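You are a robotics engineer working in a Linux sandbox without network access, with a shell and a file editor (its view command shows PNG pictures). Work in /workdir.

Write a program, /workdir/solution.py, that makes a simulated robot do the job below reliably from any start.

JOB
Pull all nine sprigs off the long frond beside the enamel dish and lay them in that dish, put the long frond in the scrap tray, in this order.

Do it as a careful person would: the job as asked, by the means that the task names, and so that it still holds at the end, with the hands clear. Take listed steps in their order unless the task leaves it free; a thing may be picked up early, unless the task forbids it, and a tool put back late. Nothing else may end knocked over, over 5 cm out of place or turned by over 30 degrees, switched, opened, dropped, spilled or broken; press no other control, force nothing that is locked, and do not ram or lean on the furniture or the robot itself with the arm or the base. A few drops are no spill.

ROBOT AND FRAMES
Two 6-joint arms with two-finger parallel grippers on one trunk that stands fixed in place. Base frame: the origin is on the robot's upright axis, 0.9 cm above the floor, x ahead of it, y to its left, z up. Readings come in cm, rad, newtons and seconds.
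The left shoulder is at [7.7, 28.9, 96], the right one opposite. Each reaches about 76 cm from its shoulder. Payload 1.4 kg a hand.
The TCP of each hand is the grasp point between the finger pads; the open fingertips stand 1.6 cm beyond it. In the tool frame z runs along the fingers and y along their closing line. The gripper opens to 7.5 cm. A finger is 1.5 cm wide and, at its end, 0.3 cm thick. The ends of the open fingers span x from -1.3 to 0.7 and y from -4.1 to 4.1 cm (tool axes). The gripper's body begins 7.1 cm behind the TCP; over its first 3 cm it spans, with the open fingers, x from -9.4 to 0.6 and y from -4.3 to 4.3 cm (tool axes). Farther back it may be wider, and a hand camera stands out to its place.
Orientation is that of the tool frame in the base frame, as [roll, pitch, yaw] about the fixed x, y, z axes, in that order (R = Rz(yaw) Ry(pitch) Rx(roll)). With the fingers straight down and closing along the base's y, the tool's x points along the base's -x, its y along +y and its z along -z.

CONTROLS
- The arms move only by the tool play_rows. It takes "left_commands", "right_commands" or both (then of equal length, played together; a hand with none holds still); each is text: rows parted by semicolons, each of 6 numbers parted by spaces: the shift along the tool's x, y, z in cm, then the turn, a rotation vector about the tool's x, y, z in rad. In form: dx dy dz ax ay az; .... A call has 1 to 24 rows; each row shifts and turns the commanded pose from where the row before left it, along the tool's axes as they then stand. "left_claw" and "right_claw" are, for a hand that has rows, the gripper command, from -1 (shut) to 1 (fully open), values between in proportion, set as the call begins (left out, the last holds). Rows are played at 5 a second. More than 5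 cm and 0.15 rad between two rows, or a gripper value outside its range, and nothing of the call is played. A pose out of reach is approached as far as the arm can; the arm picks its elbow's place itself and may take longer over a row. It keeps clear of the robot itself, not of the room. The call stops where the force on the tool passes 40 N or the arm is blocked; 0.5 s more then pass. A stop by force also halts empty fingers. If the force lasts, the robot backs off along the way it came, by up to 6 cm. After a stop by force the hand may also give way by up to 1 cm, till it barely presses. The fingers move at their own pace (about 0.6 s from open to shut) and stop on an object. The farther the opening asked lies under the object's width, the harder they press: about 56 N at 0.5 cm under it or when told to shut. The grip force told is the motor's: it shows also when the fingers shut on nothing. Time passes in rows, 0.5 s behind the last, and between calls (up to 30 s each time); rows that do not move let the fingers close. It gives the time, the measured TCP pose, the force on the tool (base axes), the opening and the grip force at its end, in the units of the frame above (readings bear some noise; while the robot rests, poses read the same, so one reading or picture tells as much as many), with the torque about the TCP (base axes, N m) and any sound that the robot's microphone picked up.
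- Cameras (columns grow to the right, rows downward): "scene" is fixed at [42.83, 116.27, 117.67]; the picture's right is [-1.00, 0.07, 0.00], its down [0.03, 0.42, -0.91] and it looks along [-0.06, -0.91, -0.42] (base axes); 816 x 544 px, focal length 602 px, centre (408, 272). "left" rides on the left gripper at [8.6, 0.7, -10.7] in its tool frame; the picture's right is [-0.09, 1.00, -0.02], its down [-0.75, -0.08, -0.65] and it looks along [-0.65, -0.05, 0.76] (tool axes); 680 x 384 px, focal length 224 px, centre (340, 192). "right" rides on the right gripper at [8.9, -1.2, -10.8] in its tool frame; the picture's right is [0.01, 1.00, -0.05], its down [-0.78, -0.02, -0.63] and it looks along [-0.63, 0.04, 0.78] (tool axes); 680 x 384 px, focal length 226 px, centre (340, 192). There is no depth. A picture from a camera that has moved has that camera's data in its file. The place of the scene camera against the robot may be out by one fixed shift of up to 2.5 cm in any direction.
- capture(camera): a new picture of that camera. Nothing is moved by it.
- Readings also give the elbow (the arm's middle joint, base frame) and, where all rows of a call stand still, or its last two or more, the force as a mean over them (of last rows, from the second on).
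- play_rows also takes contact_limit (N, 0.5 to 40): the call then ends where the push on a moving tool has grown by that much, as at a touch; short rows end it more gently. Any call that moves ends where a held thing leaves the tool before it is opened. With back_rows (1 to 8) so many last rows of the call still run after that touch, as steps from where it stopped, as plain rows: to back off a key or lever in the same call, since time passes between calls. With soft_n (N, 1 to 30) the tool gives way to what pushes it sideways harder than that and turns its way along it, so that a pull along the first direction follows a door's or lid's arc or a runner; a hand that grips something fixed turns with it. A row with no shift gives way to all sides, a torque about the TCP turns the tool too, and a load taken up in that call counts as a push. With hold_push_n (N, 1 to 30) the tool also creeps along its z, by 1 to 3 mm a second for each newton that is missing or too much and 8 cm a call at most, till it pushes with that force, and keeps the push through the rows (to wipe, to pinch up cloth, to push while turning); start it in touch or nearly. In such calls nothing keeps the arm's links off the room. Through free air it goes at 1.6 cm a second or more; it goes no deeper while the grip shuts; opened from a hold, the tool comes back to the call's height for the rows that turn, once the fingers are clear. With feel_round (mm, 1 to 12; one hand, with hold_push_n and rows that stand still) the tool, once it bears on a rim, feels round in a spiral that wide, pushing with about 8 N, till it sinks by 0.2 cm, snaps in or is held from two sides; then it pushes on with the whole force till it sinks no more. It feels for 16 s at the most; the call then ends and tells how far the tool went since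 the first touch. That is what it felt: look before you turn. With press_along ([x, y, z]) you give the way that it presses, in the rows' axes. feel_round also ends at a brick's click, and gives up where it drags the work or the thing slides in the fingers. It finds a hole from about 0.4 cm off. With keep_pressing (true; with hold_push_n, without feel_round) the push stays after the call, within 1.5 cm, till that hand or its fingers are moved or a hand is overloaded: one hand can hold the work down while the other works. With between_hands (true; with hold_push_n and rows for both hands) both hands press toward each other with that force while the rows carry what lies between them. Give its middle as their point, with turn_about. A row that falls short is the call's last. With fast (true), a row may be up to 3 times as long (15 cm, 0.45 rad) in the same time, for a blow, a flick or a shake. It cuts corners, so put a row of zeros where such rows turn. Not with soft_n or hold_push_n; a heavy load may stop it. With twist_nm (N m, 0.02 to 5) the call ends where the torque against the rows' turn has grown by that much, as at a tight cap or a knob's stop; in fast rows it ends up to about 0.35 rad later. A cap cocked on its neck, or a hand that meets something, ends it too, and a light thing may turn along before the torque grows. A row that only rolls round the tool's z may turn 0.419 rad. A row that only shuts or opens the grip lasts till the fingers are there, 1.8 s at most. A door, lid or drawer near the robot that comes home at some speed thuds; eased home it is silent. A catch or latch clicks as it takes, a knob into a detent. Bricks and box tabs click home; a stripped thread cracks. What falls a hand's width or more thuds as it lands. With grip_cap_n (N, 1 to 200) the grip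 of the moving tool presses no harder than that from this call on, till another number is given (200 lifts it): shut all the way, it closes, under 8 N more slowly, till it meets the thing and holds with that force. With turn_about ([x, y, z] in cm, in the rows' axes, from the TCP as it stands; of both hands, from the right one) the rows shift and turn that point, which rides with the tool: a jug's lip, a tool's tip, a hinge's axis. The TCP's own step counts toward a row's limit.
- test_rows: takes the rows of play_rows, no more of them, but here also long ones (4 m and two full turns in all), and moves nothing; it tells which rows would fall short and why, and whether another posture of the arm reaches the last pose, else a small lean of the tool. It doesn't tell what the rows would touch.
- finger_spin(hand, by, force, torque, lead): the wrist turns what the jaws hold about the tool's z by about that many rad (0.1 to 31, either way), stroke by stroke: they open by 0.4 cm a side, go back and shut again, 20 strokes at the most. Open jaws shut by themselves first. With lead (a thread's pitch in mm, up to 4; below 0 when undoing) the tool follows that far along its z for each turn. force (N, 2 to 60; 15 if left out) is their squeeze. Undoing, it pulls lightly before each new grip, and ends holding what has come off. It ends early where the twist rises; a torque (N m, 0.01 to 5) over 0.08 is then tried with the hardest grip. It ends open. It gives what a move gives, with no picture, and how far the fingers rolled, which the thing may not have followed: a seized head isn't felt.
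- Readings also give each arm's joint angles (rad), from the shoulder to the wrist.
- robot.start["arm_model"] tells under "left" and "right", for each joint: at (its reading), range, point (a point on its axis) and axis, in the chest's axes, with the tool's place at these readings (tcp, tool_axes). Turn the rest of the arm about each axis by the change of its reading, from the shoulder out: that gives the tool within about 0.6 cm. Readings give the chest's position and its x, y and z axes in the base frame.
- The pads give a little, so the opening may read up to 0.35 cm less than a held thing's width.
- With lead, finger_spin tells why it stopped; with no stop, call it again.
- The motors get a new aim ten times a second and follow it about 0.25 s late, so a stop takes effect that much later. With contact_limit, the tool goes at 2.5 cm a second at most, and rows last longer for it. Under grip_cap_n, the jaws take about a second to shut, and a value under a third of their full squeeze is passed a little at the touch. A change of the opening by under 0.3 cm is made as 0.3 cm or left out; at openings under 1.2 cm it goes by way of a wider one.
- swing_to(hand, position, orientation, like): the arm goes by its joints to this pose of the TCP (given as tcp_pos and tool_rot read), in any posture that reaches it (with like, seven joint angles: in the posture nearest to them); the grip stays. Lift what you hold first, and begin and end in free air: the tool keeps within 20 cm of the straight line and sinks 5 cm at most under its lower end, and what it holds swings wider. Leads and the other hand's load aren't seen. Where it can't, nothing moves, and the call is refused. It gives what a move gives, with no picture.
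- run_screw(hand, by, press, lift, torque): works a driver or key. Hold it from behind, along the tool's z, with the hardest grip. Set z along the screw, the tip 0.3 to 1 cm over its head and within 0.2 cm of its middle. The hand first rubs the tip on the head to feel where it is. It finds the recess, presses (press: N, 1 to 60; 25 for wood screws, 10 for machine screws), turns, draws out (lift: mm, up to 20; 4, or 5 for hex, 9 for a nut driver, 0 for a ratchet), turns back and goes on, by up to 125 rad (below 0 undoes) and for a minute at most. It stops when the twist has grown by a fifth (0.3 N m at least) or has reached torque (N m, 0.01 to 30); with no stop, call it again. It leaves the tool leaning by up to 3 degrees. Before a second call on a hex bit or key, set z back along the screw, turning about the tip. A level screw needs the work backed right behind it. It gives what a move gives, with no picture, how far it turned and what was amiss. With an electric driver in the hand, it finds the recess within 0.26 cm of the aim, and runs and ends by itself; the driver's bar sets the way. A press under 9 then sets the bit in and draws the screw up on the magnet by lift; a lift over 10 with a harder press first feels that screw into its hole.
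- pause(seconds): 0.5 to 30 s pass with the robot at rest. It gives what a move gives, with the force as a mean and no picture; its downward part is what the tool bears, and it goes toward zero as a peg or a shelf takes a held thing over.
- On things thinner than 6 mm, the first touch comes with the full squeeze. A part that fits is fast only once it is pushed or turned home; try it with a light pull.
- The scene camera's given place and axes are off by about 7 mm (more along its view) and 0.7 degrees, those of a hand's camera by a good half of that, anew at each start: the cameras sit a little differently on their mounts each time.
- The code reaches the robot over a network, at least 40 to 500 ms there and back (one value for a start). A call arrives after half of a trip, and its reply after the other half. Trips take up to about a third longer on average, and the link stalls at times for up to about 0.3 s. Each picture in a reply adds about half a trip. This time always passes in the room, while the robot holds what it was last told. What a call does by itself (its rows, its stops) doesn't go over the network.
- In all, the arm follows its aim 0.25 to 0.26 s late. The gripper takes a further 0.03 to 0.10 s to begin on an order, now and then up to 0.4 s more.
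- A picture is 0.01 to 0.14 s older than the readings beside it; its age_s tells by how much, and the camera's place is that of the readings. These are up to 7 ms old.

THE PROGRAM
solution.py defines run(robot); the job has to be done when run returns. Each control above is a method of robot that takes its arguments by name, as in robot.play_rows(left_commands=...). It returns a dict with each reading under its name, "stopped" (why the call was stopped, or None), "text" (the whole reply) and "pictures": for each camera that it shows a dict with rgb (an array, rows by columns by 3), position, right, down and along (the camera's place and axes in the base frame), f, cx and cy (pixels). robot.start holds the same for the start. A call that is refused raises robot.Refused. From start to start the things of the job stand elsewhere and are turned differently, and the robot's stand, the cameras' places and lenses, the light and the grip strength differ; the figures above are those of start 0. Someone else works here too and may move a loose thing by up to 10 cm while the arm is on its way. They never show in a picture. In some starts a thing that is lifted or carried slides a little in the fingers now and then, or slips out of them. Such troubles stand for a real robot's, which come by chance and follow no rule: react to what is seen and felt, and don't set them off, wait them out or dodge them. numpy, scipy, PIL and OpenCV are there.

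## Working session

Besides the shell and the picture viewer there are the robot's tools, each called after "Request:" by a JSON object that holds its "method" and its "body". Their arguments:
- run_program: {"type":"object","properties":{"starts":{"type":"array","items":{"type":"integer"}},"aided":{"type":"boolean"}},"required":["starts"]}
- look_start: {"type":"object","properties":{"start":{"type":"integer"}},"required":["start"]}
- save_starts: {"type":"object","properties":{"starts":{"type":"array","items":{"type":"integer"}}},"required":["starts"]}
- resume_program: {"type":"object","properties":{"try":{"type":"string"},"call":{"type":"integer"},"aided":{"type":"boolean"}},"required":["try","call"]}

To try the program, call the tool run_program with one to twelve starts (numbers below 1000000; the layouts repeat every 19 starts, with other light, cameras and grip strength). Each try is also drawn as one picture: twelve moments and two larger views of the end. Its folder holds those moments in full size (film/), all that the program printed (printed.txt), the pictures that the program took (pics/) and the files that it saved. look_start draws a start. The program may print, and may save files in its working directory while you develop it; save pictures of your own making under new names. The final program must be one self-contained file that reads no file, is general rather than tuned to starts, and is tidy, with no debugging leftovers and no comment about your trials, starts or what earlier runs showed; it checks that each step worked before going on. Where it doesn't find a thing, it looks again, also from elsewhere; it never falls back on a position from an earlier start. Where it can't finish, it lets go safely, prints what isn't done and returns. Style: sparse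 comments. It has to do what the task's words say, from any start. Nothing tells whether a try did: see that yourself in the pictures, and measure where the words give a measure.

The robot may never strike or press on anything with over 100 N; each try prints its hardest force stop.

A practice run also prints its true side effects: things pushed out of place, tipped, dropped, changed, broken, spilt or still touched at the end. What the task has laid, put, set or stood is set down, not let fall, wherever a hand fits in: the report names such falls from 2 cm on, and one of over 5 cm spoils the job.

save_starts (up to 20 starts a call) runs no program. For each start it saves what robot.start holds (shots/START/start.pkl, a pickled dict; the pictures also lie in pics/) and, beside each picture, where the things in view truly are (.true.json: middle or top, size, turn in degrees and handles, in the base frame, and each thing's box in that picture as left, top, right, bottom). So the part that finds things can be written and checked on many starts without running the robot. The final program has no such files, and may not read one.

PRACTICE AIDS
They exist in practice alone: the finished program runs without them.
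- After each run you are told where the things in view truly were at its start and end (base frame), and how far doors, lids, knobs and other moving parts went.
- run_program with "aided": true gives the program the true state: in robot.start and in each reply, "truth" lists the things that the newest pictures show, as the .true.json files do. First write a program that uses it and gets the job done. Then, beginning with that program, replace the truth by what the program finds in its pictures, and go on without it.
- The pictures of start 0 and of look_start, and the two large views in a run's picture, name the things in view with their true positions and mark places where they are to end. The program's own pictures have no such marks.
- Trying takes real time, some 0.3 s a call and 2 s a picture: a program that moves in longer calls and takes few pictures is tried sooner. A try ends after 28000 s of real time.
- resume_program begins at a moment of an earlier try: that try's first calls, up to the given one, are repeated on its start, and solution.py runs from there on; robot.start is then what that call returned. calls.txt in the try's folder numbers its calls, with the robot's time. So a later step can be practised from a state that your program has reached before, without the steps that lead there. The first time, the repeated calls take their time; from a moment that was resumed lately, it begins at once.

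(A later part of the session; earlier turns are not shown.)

```bash
cd /workdir; cat parts/p5*; cat dev/wrap.py; cat dev/e10.py
```

```text
# ---------------------------------------------------------------- planning

CARRY_HEIGHT = 4.6
FINGER_THICKNESS = 0.7


class Grasp:
    """A tool pose in the frame of the thing that it takes."""

    def __init__(self, tool, width, opening, cost):
        self.tool, self.width, self.opening, self.cost = tool, width, opening, cost
        self.tips = tool(FINGERTIP)


def edge_grasps(hull, middle, others, side_leans=(0,)):
    """Ways to take a flat convex piece by its edges, with the fingers clear of other points."""
    edge, ways = polygon_points(hull), []
    for yaw in np.radians(np.arange(0, 180, 7.5)):
        frame = Pose.level(lifted(middle), yaw)
        own, near, options = frame.inverse(edge), frame.inverse(others), []
        for along in np.arange(-1.5, 1.6, 0.25):
            cuts = [own[np.abs(own[:, 0] - along - step) < 0.1, 1] for step in (-0.9, 0, 0.9)]
            if min(len(cut) for cut in cuts) < 2:
                continue
            sides = np.array([(cut.min(), cut.max()) for cut in cuts])
            centre, width = (sides.max() + sides.min()) / 2, np.ptp(sides)
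            beside = np.abs(near[np.abs(near[:, 0] - along) < 1.7, 1] - centre).min(initial=9) - width / 2
            gap = min((FULL_OPENING - width) / 2, (beside - FINGER_THICKNESS) / 2, 1.2)
            slopes = (sides[2] - sides[0]) / 1.8
            if gap > 0.35:
                cost = 6 * (slopes ** 2).sum() + 0.2 * along ** 2 + 4 * (1.2 - gap) ** 2 + 0.2 * width
                options.append((cost, width, width + 2 * gap, yaw, *frame([along, centre, -0.35])))
        ways += sorted(options)[:1]
    return [Grasp(hand_at(tips, yaw + flip, lean, side_lean), width, opening, cost + lean + 20 * side_lean ** 2)
            for cost, width, opening, yaw, *tips in sorted(ways)[:5]
            for flip, lean, side_lean in itertools.product((0, -np.pi), (0.25, 0.4, 0.55), side_leans)]


def stem_grasp(along, yaw, lean, side_lean, below, cost):
    """A grasp across the stem whose lowest finger corner comes that far below the stem."""
    tool = hand_at([along, 0, STEM_RADIUS], yaw, lean, side_lean)
    lowest = tool([[x, 0, FINGERTIP[2]] for x in (-1.3, 0.7)])[:, 2].min()
    down = unit(np.cross([1, 0, 0], tool.R[:, 1]))
    return Grasp(tool.shifted(-(lowest + below) * down / down[2]), 2 * STEM_RADIUS, 2.4, cost)


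def butt_grasps():
    """Holds on a lying frond that keep the hand and its camera as far from the sprigs as they can."""
    return [stem_grasp(along, -np.pi, lean, side_lean, 0, lean + 2 * abs(side_lean) + 20 * side_lean ** 2 + 0.3 * along)
            for along in (2.1, 3.0) for lean in np.arange(-0.55, 0.61, 0.05)
            for side_lean in np.arange(-0.28, 0.29, 0.04)]


def air_grasps(places, leans):
    return [stem_grasp(along, -np.pi, lean, side_lean, 0.8, 0.3 * i + 0.5 * j + 2 * abs(side_lean))
            for i, along in enumerate(places) for j, lean in enumerate(leans) for side_lean in (0, 0.2, 0.4)]


def middle_grasps():
    return [stem_grasp(STEM_LENGTH / 2 + off, yaw, lean, side_lean, 0, 0.2 * abs(off) - lean + 3 * abs(side_lean))
            for off, yaw, lean, side_lean
            in itertools.product((0, -4, 4, 8), (0, -np.pi), (0, 0.15, 0.3), (0, -0.13, 0.13, -0.26, 0.26))]


def upright(hold):
    """A hold about the stem's middle, with the hand facing along x and not leaning aside."""
    R = rot(np.pi * (hold.R[1, 1] < 0) * UP) @ rot([-np.arctan(hold.R[2, 1] / hold.R[1, 1]), 0, 0])
    return Pose(-R @ STEM_MIDDLE, R) @ hold


class Site:
    """The dish and the tray on a free strip of bench, which has tall things along its far side."""

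    def __init__(self):
        self.dish, self.tray, self.strip = Dish(), Tray(), None

    def is_clear(self, tool, opening):
        shape = HandShape(opening)
        along, aside, up = self.strip.inverse(tool(shape.points)).T
        behind = (along > -25) & (aside < -np.interp(up, (4, 9), (14, 11))) & (up < 16)
        rims = np.vstack([vessel.pose(vessel.edge) for vessel in (self.dish, self.tray)])
        return up.min() > 0.3 and not behind.any() and shape.distance(tool, rims) > 0.4

    def plan_meeting(self, holder, in_hand, taker, grasps, outline):
        """Where one arm should hold the frond for the other: (cost, frond's pose, grasp), or None.

        A sprig comes over a free part of the dish if it can, the stem over bare bench.
        """
        hold, now, dish = in_hand.inverse, holder.pose @ in_hand, self.dish
        corners = lifted(convex(outline[:, :2]))
        local = plane_grid((-39, 2), (-9, 12.1), 1 / 1.5, CARRY_HEIGHT).reshape(-1, 3)
        spots, outside = dish.pose(local), dish.edge_distance(local)

        def crowding(grasp):
            holding, taking = HandShape(2 * STEM_RADIUS), HandShape(grasp.opening)
            apart = min(min(taking.distance(tool, hold(holding.points)), holding.distance(hold, tool(taking.points)))
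                        for tool in (grasp.tool, grasp.tool.shifted(5 * UP)))
            return grasp.cost + 1.5 * max(3 - apart, 0) ** 2 if apart > 1.3 else np.inf

        best = (np.inf, None, None)
        for least, grasp in sorted(((crowding(grasp), grasp) for grasp in grasps), key=lambda item: item[0]):
            options = []
            for yaw in self.strip.yaw + np.radians(np.arange(-54, 55, 6)) if least < best[0] else ():
                R = rot(yaw * UP)
                butts = spots - R @ (grasp.tips * [1, 1, 0])
                slack = np.minimum(holder.chain.slack(butts + R @ hold.p, R @ hold.R),
                                   taker.chain.slack(butts + R @ grasp.tool.p, R @ grasp.tool.R))
                farthest = self.strip.inverse(butts[:, None] + corners @ R.T)[..., 1].min(1)
                astray = self.strip.inverse(butts + R @ [STEM_LENGTH / 3, 0, 0])[:, 1]
                backdrop = local + 3 * heading(yaw + hand_yaw(grasp.tool) - dish.pose.yaw)
                exposure = np.clip(outside + 4, 0, 4) if grasp.width > 1 else 0.3 * np.clip(4 - outside, 0, 20)
                cost = (least + exposure + 1.3 * np.clip(5 - dish.room(backdrop), 0, 5) + 0.03 * astray ** 2
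                        + 8 * np.maximum(0.3 - slack, 0) + 0.02 * np.linalg.norm(butts - now.p, axis=1)
                        + np.where((slack > 0.12) & (farthest > -13), 0, np.inf))
                options += [(cost[i], Pose(butts[i], R)) for i in np.argsort(cost)[:8] if cost[i] < best[0]]
            for cost, pose in sorted(options, key=lambda option: option[0]):
                if self.is_clear(pose @ grasp.tool, grasp.opening) and self.is_clear(pose @ hold, 1.0):
                    best = (cost, pose, grasp)
                    break
        return best if best[1] else None

    def plan_laying(self, arm, grasp, hull):
        """Tool pose in the dish's frame for a held sprig: on free floor, filling the dish from its far end."""
        dish, centre, edge = self.dish, lifted(hull.mean(0)), polygon_points(hull, 1.0)
        fingers = grasp.tool([[x, y * (grasp.width / 2 + 0.3), 1.6] for x in (-1.3, 0.7) for y in (-1, 1)])
        footprint = np.vstack([edge, (edge[::3] + centre) / 2, fingers]) - centre
        spots = plane_grid((-10.2, 10.3), (-6, 6.1), 1 / 0.6).reshape(-1, 3)
        outward = heading(arm.bearing(dish.pose.p) - dish.pose.yaw - np.pi / 2)
        options = []
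        for yaw in np.radians(np.arange(0, 360, 10)):
            points = spots[:, None] + footprint @ rot(yaw * UP).T
            inside = dish.edge_distance(points).max(1) < -1.8
            overlap = np.clip(1 - dish.room(points) / 0.5, 0, 1).mean(1)
            packing = -spots[:, 0] - 0.5 * points[..., 0].min(1) - 0.25 * np.abs(spots[:, 1]) + 120 * overlap
            for tilt in (0, 0.1, 0.2):
                R = rot(tilt * outward) @ rot(yaw * UP)
                height = dish.floor + np.maximum(0.15 - (footprint @ R[2]).min(), np.minimum(6 * overlap, 1.5))
                places = spots + R @ (grasp.tool.p - centre) + height[:, None] * UP
                slack = arm.chain.slack(dish.pose(places), dish.pose.R @ R @ grasp.tool.R)
                cost = packing + 12 * tilt + np.where(inside & (slack > 0.1), 0, np.inf)
                options += [(cost[i], Pose(places[i], R @ grasp.tool.R))
                            for i in np.argsort(cost)[:20] if cost[i] < np.inf]
        tools = (tool for _, tool in sorted(options, key=lambda option: option[0]))
        return next((tool for tool in tools if self.is_clear(dish.pose @ tool, grasp.width + 0.5)), None)

    def plan_rest(self, arm, hold):
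        """Pose for a held frond over the strip, as far back from the dish as is needed or can be reached."""
        for back, yaw in itertools.product(range(43, 10, -2), (0, -0.15, -0.3, -0.45)):
            along = self.strip.inverse(self.dish.pose.p)[0] - back
            pose = self.strip @ Pose.level([along, 1, CARRY_HEIGHT], yaw) @ Pose([-14, 0, 0])
            if arm.slack(pose @ hold) > 0.08:
                return pose
        raise Setback("the frond can't be drawn back from the dish")

    def plan_scrapping(self, arm, hold):
        """Tool pose in the tray's frame that lays a stem, held in that way, along the tray's middle."""
        for roll in sorted(np.arange(-0.7, 0.71, 0.1), key=abs):
            tool = Pose((self.tray.floor + STEM_RADIUS) * UP, rot([roll, 0, 0])) @ upright(hold)
            tool = tool.shifted(max(self.tray.floor + 0.3 - tool(FINGERTIP)[2], 0) * UP)
            if arm.slack(self.tray.pose @ tool) > 0.12 and self.is_clear(self.tray.pose @ tool, 1.0):
                return tool
        return None

    def resting_pose(self, pose):
        """How a bare stem comes to lie there on the bench, the dish and the tray."""
        along = np.linspace(-STEM_LENGTH / 2, STEM_LENGTH / 2, 67)
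        middle = Pose.level(lifted(pose(STEM_MIDDLE)[:2], self.strip.p[2]), pose.yaw)
        support = np.zeros(len(along))
        for vessel, filling in ((self.dish, 1.5), (self.tray, 0)):
            distance = vessel.edge_distance((vessel.pose.inverse @ middle)(np.outer(along, [1, 0, 0])))
            support += np.where(distance < -0.7, vessel.floor + filling, vessel.height * (distance < 0))
        height, slope = min(((support - slope * along).max(), slope) for slope in np.linspace(-0.25, 0.25, 51))
        return middle @ Pose(height * UP, rot([0, -slope, 0])) @ Pose([-STEM_LENGTH / 2, 0, 0])

    def stray_leaves(self, view, centre, radius):
        """Leaves of a single sprig that lies near a spot, outside the dish or on its rim; or None."""
        per_cm = 5
        grid = centre + plane_grid(*[(-radius - 10, radius + 10)] * 2, per_cm, SPRIG_HEIGHT / 2)
        leafy = np.nan_to_num(view.sample(view.unhidden(view.leaf), grid)) > 0.55
        leafy = cv2.morphologyEx(np.uint8(leafy), cv2.MORPH_OPEN, disc(1)) > 0
        outside = np.float32(leafy & (self.dish.edge_distance(self.dish.pose.inverse(grid)) > 0)) / per_cm ** 2
        close, wide = (cv2.filter2D(outside, -1, disc(reach * per_cm)) for reach in (3, 10))
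        likely = (close > 3.5) & (wide < 60) & (np.linalg.norm(grid - centre, axis=-1) < radius)
        likely &= self.strip.inverse(grid)[..., 1] > -16
        note("   strays?", close.max(), wide.max(), likely.any())  #dbg
        if not likely.any():
            return None
        spot, points = grid[likely][blur(outside, 1.5 * per_cm)[likely].argmax()], grid[leafy]
        for reach in (3, 3.3, 3.6):
            leaves = points[np.linalg.norm(points - spot, axis=1) < reach]
            spot = leaves.mean(0)
        return leaves

# ---- dev wrapper
import pickle, time, traceback
np.set_printoptions(linewidth=200, suppress=True, precision=2)
LOG = []; NOTES = []; TRUTH = {}; STATE = {}
SNAPS = {}
def freeze(job):
    import io
    f = io.BytesIO()
    class P(pickle.Pickler):
        def persistent_id(s, o):
            if o is job.left.robot: return 'robot'
            if isinstance(o, type) and globals().get(o.__name__) is o: return o.__name__
            if isinstance(o, np.ndarray) and o.nbytes > 20000:
                key = f'#{hash(o.tobytes())}'; SNAPS.setdefault(key, o.copy()); return key
    P(f).dump(job.__dict__); return f.getvalue()
def thaw(job, robot, run, call):
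    import io
    store = pickle.load(open(f'/workdir/runs/{run}/snaps.pkl', 'rb'))
    class U(pickle.Unpickler):
        def persistent_load(s, name): return robot if name == 'robot' else store[name] if name[0] == '#' else globals()[name]
    old = U(io.BytesIO(store[max(k for k in store if isinstance(k, int) and k <= call)])).load()
    for k, v in old.items():
        if k in ('left', 'right'): v.__dict__ = {**job.__dict__[k].__dict__, **v.__dict__}
        job.__dict__[k] = v
if 'RESUME' in globals():
    _init = Job.__init__
    def init(self, robot):
        _init(self, type('R', (), {'start': pickle.load(open('/workdir/shots/0/start.pkl', 'rb'))})); thaw(self, robot, *RESUME)
    Job.__init__ = init
def note(*a):
    if a[0] == '==': SNAPS[len(LOG) - 1 + globals().get('RESUME', (0, 0))[1]] = freeze(STATE['job'])
    t = next((r['t'] for r in LOG[::-1] if 't' in r), 0)
    NOTES.append(f"[{len(LOG) - 1} {t:.0f}s] " + " ".join(str(np.round(x, 2) if isinstance(x, (float, np.floating)) else x) for x in a))
    if STATE.get('echo'): print(NOTES[-1])
def keep(r):
    for p in (r.get('pictures') or {}).values(): p['index'] = len(LOG)
    for t in r.get('truth') or []:
        if 'top' in t and 'centre' not in t: t = {**t, 'centre': list(np.array(t['top']) + [0, 0, 1.35]), 'tilt': 0}
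        TRUTH[t['name'] if t['name'] != 'leafy sprig' else tuple(t['size'][:2])] = t
    LOG.append({k: ({c: {a: (b if a != 'rgb' or STATE.get('offline') else cv2.imencode('.png', np.asarray(b), [cv2.IMWRITE_PNG_COMPRESSION, 1])[1]) for a, b in p.items()} for c, p in v.items()} if k == 'pictures' else v) for k, v in r.items()})
def truth_error(pose, at=(0, 0, 0), name='long frond'):
    if name not in TRUTH: return ''
    f = TRUTH[name]; a = np.radians(f['yaw'])
    mid = {'long frond': [16.5, 0, .3], 'enamel dish': [0, 0, 1.5], 'scrap tray': [0, 0, 1.75]}[name]
    return f"ERR {pose(mid) - f['centre']} yaw {np.degrees(wrap(2 * (pose.yaw - a)) / 2):.1f} truetilt {f['tilt']}"
class Logged:
    def __init__(s, robot):
        s.robot = robot; s.start = robot.start; s.Refused = robot.Refused; keep(robot.start)
    def __getattr__(s, name):
        def call(**kw):
            r = getattr(s.robot, name)(**kw); keep({**r, 'call': (name, kw)})
            for line in r['text'].splitlines():
                if line.startswith('heard'): note('     HEARD', name, line)
            for side in ('left', 'right'):
                if r.get(side + '_gripper_width', 0) > 1.0 and r.get(side + '_gripper_force', 0) > 6: note('     FORCE', side, r[side + '_gripper_width'], r[side + '_gripper_force'])
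            return r
        return call
SIGHTS = []
def flat(p): return (p.p, p.R)
if 'Frond' in globals():
    _track = Frond.track
    def track(self, views, pose, sprigs, about, spread):
        out = _track(self, views, pose, sprigs, about, spread)
        STATE['model'] = (self.leaves, self.hulls, self.debug)
        SIGHTS.append(dict(call=len(LOG) - 1, views=[(v.picture['index'], flat(v.camera), flat(v.tool), v.opening, np.packbits(v.clutter)) for v in views],
                           pose=flat(pose), sprigs=list(sprigs), about=about, spread=spread, out=flat(out[0]), likeness=out[1]))
        return out
    Frond.track = track
_run = run
def run(robot):
    t0 = time.process_time()
    try: _run(Logged(robot))
    except BaseException: note(traceback.format_exc()); print(traceback.format_exc()[-600:])
    finally:
        note('cpu', time.process_time() - t0)
        if True:
            pickle.dump(SNAPS, open('snaps.pkl', 'wb')); pickle.dump(LOG, open('log.pkl', 'wb')); pickle.dump((STATE.get('model'), SIGHTS), open('sights.pkl', 'wb')); open('notes.txt', 'w').write("\n".join(NOTES) + "\n")
RESUME = ('015_start64', 164)
def trial(job, k, cap, name):
    arm = job.left; P = job.frond_pose
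    key = min((t for t in TRUTH if isinstance(t, tuple)), key=lambda t: np.linalg.norm(TRUTH[t]['centre'] - arm.pose.p))
    root = P(lifted(SPRIG_ROOTS[k], .3)); axis = P.R @ lifted(unit(SPRIG_MIDDLES[k] - SPRIG_ROOTS[k]))
    q0 = job.right.pose.p; p0 = arm.pose.p; B = np.array([axis, np.cross(UP, axis), UP])
    def show(tag):
        r = LOG[-1]; s = TRUTH[key]; f = TRUTH['long frond']; heard = ''.join(l[6:] for l in r['text'].splitlines() if l.startswith('heard'))
        note(tag, f"{r['left_gripper_width']}/{r['left_gripper_force']}", 'F', (B @ (np.array(r.get('right_mean force', r['right_contact_force'])) - r.get('left_mean force', r['left_contact_force'])) / 2).round(1), 'T', B @ r['left_torque'], 'L', B @ (arm.pose.p - p0), 'R', B @ (job.right.pose.p - q0), s['yaw'], s['tilt'], f['yaw'], f['tilt'], heard)
        return heard
    arm.play([np.zeros(6)] * 3, left_claw=-1, grip_cap_n=cap); show(f'sprig {k} cap {cap}')
    arm.play([np.zeros(6)] * 3); show('hold')
    home = arm.aim; side = np.sign(SPRIG_MIDDLES[k, 1]) or 1
    move = {'yaw back': lambda s: home.turned(side * .4 * s * UP, root), 'twist': lambda s: home.turned(.4 * s * axis, root),
            'pitch': lambda s: home.turned(.4 * s * np.cross(axis, UP), root), 'pull': lambda s: home.shifted(8 * s * axis),
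            'yaw fwd': lambda s: home.turned(-side * .4 * s * UP, root), 'down': lambda s: home.shifted(-2.5 * s * UP), 'lift': lambda s: home.shifted(5 * s * UP),
            'strip': lambda s: home.shifted(4 * s * P.R[:, 0]).turned(-side * .25 * s * UP, home.p + 4 * s * P.R[:, 0])}[name]
    for s in np.linspace(0, 1, 9)[1:]:
        arm.move(move(s), 4); h = 'pop' in LOG[-1]['text']; arm.play([np.zeros(6)] * 3)
        if 'pop' in show(f'{name} {s:.2f}') or h: break
    arm.shift(2 * axis + UP); show('away')
def run(robot):
    job = Job(robot); STATE['job'] = job
    for n, (cap, name) in enumerate(PLAN):
        k = job.attached[-1]
        hull, others = job.frond.hulls[k], job.frond.outline(job.attached[:-1])
        if n: job.survey()
        _, pose, grasp = job.plan_meeting(edge_grasps(hull, job.frond.leaves[k].mean(0)[:2], others, (0, -0.15, 0.15, -0.3, 0.3)))
        if n: job.meet(pose, grasp)
        trial(job, k, cap, name); job.attached.remove(k)
        job.load = job.left, grasp, hull
        if n < len(PLAN) - 1: job.lay()
PLAN = [(1.5, 'lift'), (1.5, 'pull'), (1.5, 'lift')]
```

```bash
cd /workdir; cat parts/p6*
```

```text
# ---------------------------------------------------------------- the job

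SPRIG_GRIP, FIRST_STEM_GRIP, STEM_GRIP = 2.5, 7, 45
# How far the frond may be from its expected pose: along, across, up; roll, pitch, yaw.
SLIGHT_DOUBT = (0.8, 0.8, 0.5, 0.05, 0.03, 0.04)
WIDE_DOUBT = (2.0, 2.0, 2.0, 0.15, 0.1, 0.1)
MOST_STEPS, MOST_SETBACKS_IN_A_ROW = 70, 5


class Job:
    def __init__(self, robot):
        self.left, self.right = Arm(robot, "left"), Arm(robot, "right")
        self.left.other, self.right.other = self.right, self.left
        self.site = Site()
        self.dish, self.tray = self.site.dish, self.site.tray
        self.frond = self.holder = self.placing = self.load = None
        self.attached = list(range(len(SPRIG_ROOTS)))
        self.laid = self.setbacks = 0
        self.located = self.gathered = False

    @property
    def bench(self):
        return self.dish.pose.p[2]

    @property
    def frond_pose(self):
        """While a hand holds the frond, its placing is kept in that hand's frame."""
        return self.holder.pose @ self.placing if self.holder else self.placing

    @property
    def scrapped(self):
        if self.holder or not (self.gathered and self.located):
            return False
        ends = (self.tray.pose.inverse @ self.placing)([[0, 0, 0], [STEM_LENGTH, 0, 0]])
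        return self.tray.edge_distance(ends).max() < 0 and ends[:, 2].max() < self.tray.height / 2

    def set_frond(self, pose, holder):
        self.holder, self.placing = holder, holder.pose.inverse @ pose if holder else pose

    def check_hold(self):
        if self.holder and self.holder.empty:
            self.set_frond(self.holder.last_full @ self.placing, None)
            raise Setback("the frond slipped out of the hand")

    # ---- finding things

    def find_dish(self):
        arm, heights = self.left, (71, 73, 75, 77, 79)
        pose = None if self.setbacks else self.dish.find(arm.look(), heights)
        for y in (10, 35, -10):
            pose = pose or self.dish.find(arm.look_at([45, y, 75], 0, 36), heights)
        if pose is None:
            raise Setback("the dish wasn't found")
        views = arm.calibrate([arm.look_at(pose.p, yaw, height + 2 * self.setbacks)
                               for yaw, height in ((-0.7, 26), (0, 30), (0.5, 26))])
        poses = [self.dish.find(view, heights) for view in views]
        if None in poses:
            raise Setback("the dish wasn't seen from every side")
        skew, self.dish.pose = wrist_skew(views, poses)
        arm.skew = arm.skew + skew
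        note("dish", truth_error(self.dish.pose, name="enamel dish"))  #dbg

    def find_tray(self):
        arm, height = self.left, 30 + 2 * self.setbacks
        for beyond in (41, 52, 30):
            self.tray.pose = self.tray.find(arm.look_at(self.dish.pose.p + [0, beyond, 0], 0, height + 3), [self.bench])
            if self.tray.pose and self.tray.follow(arm.look_at(self.tray.pose.p, self.tray.pose.yaw - np.pi / 2, height)):
                note("tray", truth_error(self.tray.pose, name="scrap tray"))  #dbg
                return
        self.tray.pose = None
        raise Setback("the scrap tray wasn't found")

    def search_frond(self, near):
        """Rough pose of the lying frond, and the arm that looks at it."""
        for aside in (0, -13, 13, -30, 30):
            spot = lifted(near[:2] + [0, aside], self.bench)
            arm = self.left if spot[1] > 0 and self.frond else self.right
            if abs(arm.other.pose.p[1] - spot[1]) < 35:
                arm.other.park(self.bench + 20)
            view = arm.look_at(spot, 0, 30 + 2 * self.setbacks, 0.4)
            if self.frond:
                self.follow_nearer_vessel(view)
            self.dish.mark_clutter(view)
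            rough = spot_frond(view, spot, self.attached, self.placing and self.placing.yaw)
            if rough:
                return rough, arm
        raise Setback("the frond wasn't found")

    def learn_frond(self):
        rough, arm = self.search_frond(self.dish.pose.p - [0, 40, 0])
        middle = rough([18, 0, 0])
        rough = spot_frond(arm.look_at(middle, rough.yaw - 1.0, 28), middle, self.attached)
        if rough is None:
            raise Setback("the frond wasn't found")
        stations = ((0, (5, 16, 26, 36)), (-np.pi / 2, (31, 13)), (-np.pi, (35, 25, 15, 4)))
        views = [arm.look_at(rough([along, 0, 0]), rough.yaw + turn, 20, 0.4)
                 for turn, places in stations for along in places]
        self.frond = Frond(arm.calibrate(views), rough)
        arm.skew = arm.skew + self.frond.skew
        self.set_frond(self.frond.pose, None)
        self.located = True
        row = self.tray.pose.p - middle
        self.site.strip = Pose.level(self.dish.pose.p, np.arctan2(row[1], row[0]))
        note("learnt", truth_error(self.frond.pose))  #dbg

    def locate_frond(self):
        self.placing, arm = self.search_frond(self.placing(STEM_MIDDLE))
        view = arm.look_at(self.placing(STEM_MIDDLE), self.placing.yaw % np.pi - np.pi / 2, 26)
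        self.follow_nearer_vessel(view)
        for _ in range(2):
            self.sight_frond(view, WIDE_DOUBT)
            if not self.attached:
                self.placing = self.site.resting_pose(self.placing)
        self.count_sprigs(view)
        self.located = True
        note("located", truth_error(self.placing), "in tray frame", (self.tray.pose.inverse @ self.placing)([[0, 0, 0], [33, 0, 0]]).ravel(), "tray", truth_error(self.tray.pose, name="scrap tray"))  #dbg

    def sight_frond(self, view, doubt=SLIGHT_DOUBT, least_fit=0.6):
        self.check_hold()
        self.dish.mark_clutter(view)
        about = self.placing.inverse(FINGERTIP) if self.holder else STEM_MIDDLE
        if not self.attached:
            doubt = np.multiply(doubt, [1, 1, 0.02, 0.02, 0.02, 1])
        pose, fit = self.frond.track([view], self.frond_pose, self.attached, about, doubt)
        note("    sight", fit, "x", self.frond.last[0][:3], np.degrees(self.frond.last[0][3:]).round(1), truth_error(pose), "tilt", np.degrees(pose.R[2, :2]).round(1))  #dbg
        if fit < least_fit:
            raise Setback("the frond isn't where it was expected")
        self.set_frond(pose, self.holder)

    def count_sprigs(self, view):
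        leafiness = [self.frond.leafiness(view, self.frond_pose, sprig) for sprig in range(len(SPRIG_ROOTS))]
        note("   leafiness", np.array(leafiness))  #dbg
        before = self.attached  #dbg
        self.attached = [sprig for sprig, leafy in enumerate(leafiness)
                         if leafy > 0.5 or (sprig in self.attached and not leafy < 0.15)]
        if before != self.attached: note("ATTACHED", before, "->", self.attached, np.array(leafiness))  #dbg

    def follow_nearer_vessel(self, view):
        min(self.dish, self.tray, key=lambda vessel: np.linalg.norm(vessel.pose.p - view.tool.p)).follow(view)

    def follow_dish(self, arm, view):
        """Keep up with the dish; if it has gone from the picture, look from higher up."""
        if not self.dish.follow(view):
            for aside in (0, 12, -12):
                if self.dish.follow(arm.look_at(self.dish.pose.p + [0, aside, 0], 0, 28)):
                    raise Setback("the dish was moved")
            raise Setback("the dish wasn't found")

    def survey(self):
        """Draw the frond back, and look over it and the dish from above."""
        self.draw_back()
        view = self.left.look_at(self.dish.pose([-15, 1, 0]), self.site.strip.yaw - 1.7, 33, 0.44)
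        self.follow_dish(self.left, view)
        self.dish.take_stock(view)
        try:
            self.sight_frond(view)
        except Setback:
            self.check_hold()
            if self.setbacks < 1 and self.attached:
                self.sight_frond(self.holder.look(), WIDE_DOUBT)
                self.sight_frond(view)
            elif len(self.attached) > 2:
                raise
        self.count_sprigs(view)
        return view

    # ---- handling the frond

    def line_up(self, arm, grasp, above, within):
        """Bring the hand to a height over a grasp on the frond, by its own camera."""
        goal = (self.frond_pose @ grasp.tool).shifted(above * UP)
        # A lying frond may have been pushed along, so that one pair of sprigs passes for the next.
        least_fit = 0.86 - 0.04 * self.setbacks if self.attached and not self.holder else 0.6
        for _ in range(5):
            arm.settle(goal, within=0.8 * within)
            self.sight_frond(arm.look(), least_fit=least_fit)
            goal = (self.frond_pose @ grasp.tool).shifted(above * UP)
            miss = goal.inverse(arm.pose(FINGERTIP)) - FINGERTIP
            note("   line_up", above, miss, np.degrees(rotvec(goal.R.T @ arm.pose.R)).round(1))  #dbg
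            if abs(miss[1]) < within and np.linalg.norm(miss) < 2.5 * within:
                return goal
        raise Setback(f"the {arm.side} hand didn't come into line")

    def close_in(self, arm, grasp, above=0.0):
        arm.settle(self.line_up(arm, grasp, 3.0, 0.6), within=0.2, tries=2)
        self.line_up(arm, grasp, above, 0.15)

    def grip_stem(self, arm):
        pose = self.frond_pose
        if not 0.1 < arm.grip(FIRST_STEM_GRIP) < 1.0:
            raise Setback(f"the {arm.side} hand missed the stem")
        note("   width", arm.opening)  #dbg
        return pose

    def pick_up_frond(self):
        pose, self.located = self.frond_pose, False
        options = [(grasp.cost + 10, self.right, grasp) for grasp in butt_grasps()]
        if not self.attached:
            options += [(grasp.cost + 5 * (not self.site.is_clear((pose @ grasp.tool).shifted(UP), grasp.opening)),
                         self.left, grasp) for grasp in middle_grasps() if self.left.slack(pose @ grasp.tool) > 0
                        and self.site.plan_scrapping(self.left, grasp.tool)]
        options = [(cost, arm, grasp) for cost, arm, grasp in options if arm.slack((pose @ grasp.tool).shifted(2 * UP)) > 0.03]
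        if not options:
            raise Setback("the frond is out of reach")
        _, arm, grasp = min(options, key=lambda option: option[0])
        note("pick", arm.side, grasp.tips, grasp.tool.R[:, 2])  #dbg
        if np.linalg.norm(arm.other.pose.p - pose(grasp.tips)) < 45:
            arm.other.park(self.bench + 20)
        arm.move((pose @ grasp.tool).shifted(6 * UP))
        arm.open(grasp.opening)
        self.close_in(arm, grasp, 0.4)
        arm.touch_down((self.frond_pose @ grasp.tool).p[2] - 0.6)
        self.set_frond(self.grip_stem(arm), arm)
        tip_up = -0.03 * bool(self.attached) * pose.R[:, 1]
        arm.move(arm.aim.turned(tip_up, arm.aim(FINGERTIP)).shifted(1.5 * UP), 3)
        arm.grip(STEM_GRIP)
        arm.shift(max(self.bench + CARRY_HEIGHT - self.frond_pose(grasp.tips * [1, 0, 0])[2], 0) * UP)
        self.sight_frond(arm.look())

    def carry_frond(self, pose):
        """Level the frond at the new height where it is, then take it there."""
        now, hold = self.frond_pose, self.placing.inverse
        if now([[0, 0, 0], [STEM_LENGTH, 8, 0], [STEM_LENGTH, -8, 0]])[:, 2].min() < pose.p[2] - 0.8:
            self.holder.settle(Pose.level(lifted(now.p[:2], pose.p[2]), now.yaw) @ hold, within=0.4, tries=2)
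        self.holder.settle(pose @ hold, 12, within=0.3, tries=2)

    def draw_back(self):
        if self.holder is self.right:
            rest = self.site.plan_rest(self.holder, self.placing.inverse)
            if np.linalg.norm(rest.p - self.frond_pose.p) > 4:
                self.carry_frond(rest)

    def plan_meeting(self, grasps):
        outline = self.frond.outline(self.attached)
        return self.site.plan_meeting(self.holder, self.placing, self.holder.other, grasps, outline)

    def meet(self, pose, grasp):
        """Bring the frond to a pose and the free hand round the grasp; who makes room goes first."""
        arm = self.holder.other
        note("MEET", arm.side, self.attached[-1:], "cost", grasp.cost, "at", self.dish.pose.inverse(pose(grasp.tips)), np.degrees(pose.yaw), "tips", grasp.tips, np.degrees(hand_yaw(grasp.tool)), grasp.tool.R[2, :2], "w", grasp.width, grasp.opening)  #dbg
        nearing = ((pose @ self.placing.inverse).p - self.holder.pose.p) @ (arm.pose.p - self.holder.pose.p) > 0
        if not nearing:
            self.carry_frond(pose)
        arm.move((pose @ grasp.tool).shifted(5 * UP))
        arm.open(grasp.opening)
        if nearing:
            self.carry_frond(pose)
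        self.close_in(arm, grasp)

    def hand_over(self, grasps):
        giver, taker = self.holder, self.holder.other
        plan = self.plan_meeting(grasps)
        if plan is None:
            raise Setback("the hands can't meet on the stem")
        self.meet(*plan[1:])
        if self.setbacks:
            taker.shift(-0.7 * min(self.setbacks, 2) * UP)
        pose = self.grip_stem(taker)
        taker.grip(STEM_GRIP)
        self.set_frond(pose, taker)
        giver.open(3)
        giver.shift(8 * np.sign((giver.pose.p - taker.pose.p) @ pose.R[:, 0]) * pose.R[:, 0] + 7 * UP, 8)

    def take_butt_back(self):
        self.hand_over(air_grasps([2.1], (-0.85, -0.7)))

    # ---- sprigs

    def pluck(self):
        self.survey()
        if not self.attached:
            return
        arm, sprig = self.left, self.attached[-1]
        hull, others = self.frond.hulls[sprig], self.frond.outline(self.attached[:-1])
        plan = self.plan_meeting(edge_grasps(hull, self.frond.leaves[sprig].mean(0)[:2], others, (0, -0.15, 0.15, -0.3, 0.3)))
        note("plan", sprig, plan and plan[0])  #dbg
        steep_hold = self.placing.R[2, 0] < 0.6
        if sprig < 6 and steep_hold and (plan is None or plan[0] > 12):
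            bare = max(self.frond.hulls[i][:, 0].max() for i in self.attached) + 5
            return self.hand_over(air_grasps([min(bare + more, STEM_LENGTH - 1.5) for more in (0, 3, 6, 9)], (0.3, 0.5)))
        if plan is None:
            raise Setback("the hands can't meet at the next sprig")
        _, pose, grasp = plan
        self.meet(pose, grasp)
        pops = arm.pops
        away = self.frond_pose.R @ unit([1, 0.5 * np.sign(SPRIG_MIDDLES[sprig, 1]), 0])
        self.attached.remove(sprig)
        if arm.grip(SPRIG_GRIP) < 0.5:
            raise Setback("the fingers shut on no sprig")
        width = arm.opening  #dbg
        self.load = arm, grasp, hull
        arm.shift(0.6 * away + 1.7 * UP, 4)
        arm.shift(2.2 * away + 1.6 * UP, 4)
        if arm.pops == pops:
            arm.shift(1.5 * away + 1.5 * UP, 4)
        note("   width", width, arm.opening)  #dbg

    def lay(self):
        arm, grasp, hull = self.load

        def check_load():
            if arm.opening < 0.3:
                self.load = None
                raise Setback("a sprig slipped out of the hand")

        check_load()
        self.draw_back()
        place = self.site.plan_laying(arm, grasp, hull)
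        if place is None:
            raise Setback("no place in the dish is within reach")
        note("  LAY", place(FINGERTIP), np.degrees(hand_yaw(self.dish.pose @ place)), place.R[2, 2])  #dbg
        planned = self.dish.pose @ place
        arm.move(Pose(lifted(planned.p[:2], self.bench + 8), planned.R), 12)
        arm.settle(planned.shifted(3.3 * UP), within=0.6)
        self.follow_dish(arm, arm.look())
        tool = self.dish.pose @ place
        if np.linalg.norm(tool.p - planned.p) > 2.5:
            raise Setback("the dish was moved")
        arm.settle(tool.shifted(3.3 * UP), within=0.35, tries=2)
        arm.settle(tool, within=0.3, tries=1)
        check_load()
        note("   release", arm.pose.p - tool.p, arm.opening)  #dbg
        self.load = None
        self.laid += 1
        arm.open(max(arm.opening + 1.0, grasp.width + 0.4))
        arm.shift(7 * UP, 8)

    def gather(self):
        """Look for a sprig that has come to lie outside the dish, and pick it up."""
        if self.holder is self.left:
            self.bring_stem()
        arm = self.holder.other
        view = self.survey() if arm is self.left else arm.look_at(self.dish.pose.p, 0, 28, 0.42)
        if self.attached:
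            return
        leaves = self.site.stray_leaves(view, self.dish.pose.p, 21)
        for along in (-26, -46):
            if leaves is None and self.laid < len(SPRIG_ROOTS):
                spot = self.site.strip([along, 0, 0])
                view = arm.look_at(spot, 0, 28, 0.42) if arm is self.right else view
                leaves = self.site.stray_leaves(view, spot, 18)
        if leaves is None:
            self.gathered = True
        elif not self.pick_up_sprig(arm, leaves):
            if arm is self.right:
                raise Setback("a loose sprig is out of reach")
            self.take_stem_over()

    def pick_up_sprig(self, arm, leaves):
        """False if the arm can't reach it."""
        bench = Pose(self.bench * UP)
        rim = self.dish.pose(self.dish.edge)
        grasp = None
        for height in (10, 4.5, 4.5):
            hull, middle = convex(leaves[:, :2]), leaves[:, :2].mean(0)
            grasps = edge_grasps(hull, middle, rim, (0, -0.15, 0.15)) or edge_grasps(hull, middle, rim[:0])
            note("STRAY", arm.side, self.dish.pose.inverse(leaves.mean(0)), len(leaves), len(grasps))  #dbg
            grasps.sort(key=lambda way: way.cost + (3 * np.abs(way.tool.R - grasp.tool.R).max() if grasp else 0))
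            grasp = next((way for way in grasps if arm.slack(bench @ way.tool) > 0.06
                          and self.site.is_clear((bench @ way.tool).shifted(3 * UP), way.opening)), None)
            if grasp is None:
                return False
            arm.open(grasp.opening)
            arm.settle((bench @ grasp.tool).shifted(height * UP), 12, within=0.3)
            leaves = self.site.stray_leaves(arm.look(), lifted(middle, self.bench), 4)
            if leaves is None:
                raise Setback("a loose sprig went out of sight")
        tool = bench @ grasp.tool
        on_rim = self.dish.edge_distance(self.dish.pose.inverse(tool.p)) < 2.5
        arm.settle(tool.shifted((3.5 if on_rim else 1.2) * UP), within=0.3, tries=1)
        arm.touch_down(tool.p[2])
        if arm.grip(SPRIG_GRIP) < 0.5:
            raise Setback("the fingers shut on no sprig")
        self.load = arm, grasp, hull
        self.laid -= self.laid == len(SPRIG_ROOTS)
        arm.shift((self.bench + 8 - arm.pose.p[2]) * UP)
        return True

    # ---- the stem

    def take_stem_over(self):
        grasps = air_grasps(STEM_LENGTH / 2 + np.arange(0, 10, 3), (0.3, 0.15, 0.45))
        self.hand_over([grasp for grasp in grasps if self.site.plan_scrapping(self.left, grasp.tool)])

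    def bring_stem(self):
        """Carry the stem to where the camera sees the tray's near end; gives the tool's pose in the tray."""
        arm, hold, strip = self.left, self.placing.inverse, self.site.strip
        place = self.site.plan_scrapping(arm, hold)
        if place is None:
            raise Setback("the scrap tray is out of reach")
        self.right.park(self.bench + 20)
        short = self.tray.pose @ place.shifted([-14, 0, 4.3])
        if np.linalg.norm(short.p - arm.pose.p) > 3:
            arm.settle(Pose(lifted(arm.pose.p[:2], short.p[2]), arm.aim.R), within=0.4, tries=2)
        for along, yaw in ((-6, -np.pi / 2), (6, -0.5)):
            turning = strip @ Pose.level([along, 3.2, 0], yaw) @ upright(hold)
            if hand_yaw(turning) - hand_yaw(arm.pose) > 0.3 and strip.inverse(arm.pose.p)[0] < along:
                arm.move(Pose(lifted(turning.p[:2], short.p[2] + 0.4), turning.R), 12)
        arm.settle(short, 10, within=0.6, tries=1)
        return place

    def scrap_stem(self):
        arm, place = self.left, self.bring_stem()
        planned = self.tray.pose @ place
        if not self.tray.follow(arm.look()):
            self.tray.follow(arm.look_at(self.tray.pose([-6, 0, 0]), self.tray.pose.yaw - 1.0, 34))
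            raise Setback("the scrap tray wasn't where it was expected")
        note("tray", truth_error(self.tray.pose, name="scrap tray"), "stem", truth_error(self.frond_pose))  #dbg
        tool = self.tray.pose @ place
        if np.linalg.norm(tool.p - planned.p) > 3:
            raise Setback("the scrap tray was moved")
        arm.settle(tool.shifted(3.5 * UP), 10, within=0.25)
        arm.settle(tool.shifted(0.4 * UP), within=0.3, tries=1)
        arm.touch_down(tool.p[2] - 0.3)
        note("stem", truth_error(self.frond_pose))  #dbg
        self.set_frond(self.frond_pose, None)
        arm.open(2.0)
        arm.shift(8 * UP, 8)

    # ---- the order of work

    def next_step(self):
        if self.frond is None:
            return self.learn_frond if self.tray.pose else self.find_tray if self.dish.pose else self.find_dish
        if self.load:
            return self.lay
        if self.holder is None:
            return self.pick_up_frond if self.located else self.locate_frond
        if self.attached:
            return self.pluck if self.holder is self.right else self.take_butt_back
        if not self.gathered:
            return self.gather
        return self.scrap_stem if self.holder is self.left else self.take_stem_over

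    def back_off(self):
        for arm in (self.left, self.right):
            laden = self.load and self.load[0] is arm
            rise = self.bench + (8 if laden else 14) - arm.pose.p[2] if self.dish.pose else 0
            if arm is not self.holder and rise > 1:
                if not laden:
                    arm.open(max(arm.opening, 2.5))
                arm.shift(rise * UP, 8)

    def work(self):
        for _ in range(MOST_STEPS):
            try:
                self.check_hold()
                if self.setbacks:
                    self.back_off()
                note("==", self.next_step().__name__)  #dbg
                self.next_step()()
                self.setbacks = 0
            except Setback as setback:
                note("SETBACK", setback)  #dbg
                self.setbacks += 1
                if self.setbacks > MOST_SETBACKS_IN_A_ROW:
                    raise
            if self.scrapped:
                return
        raise Setback("too many steps had to be repeated")

    def let_go(self):
        """Set down whatever the hands hold, and take them clear."""
        for arm in {self.holder, self.load and self.load[0]} - {None}:
            arm.shift(min(self.bench + 5.5 - arm.pose.p[2], 0) * UP)
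            arm.touch_down(self.bench + 2)
            arm.open(arm.opening + 1.5)
        self.holder = self.load = None
        self.back_off()


def run(robot):
    job = Job(robot)
    STATE["job"] = job  #dbg
    try:
        job.work()
    except (Setback, robot.Refused) as trouble:
        note("FAILED", trouble)  #dbg
        sprigs = "" if job.gathered else "not all sprigs are in the dish, and "
        print(f"Not done: {sprigs}the frond isn't in the scrap tray ({trouble}).")
        with contextlib.suppress(Setback, robot.Refused):
            job.let_go()
```

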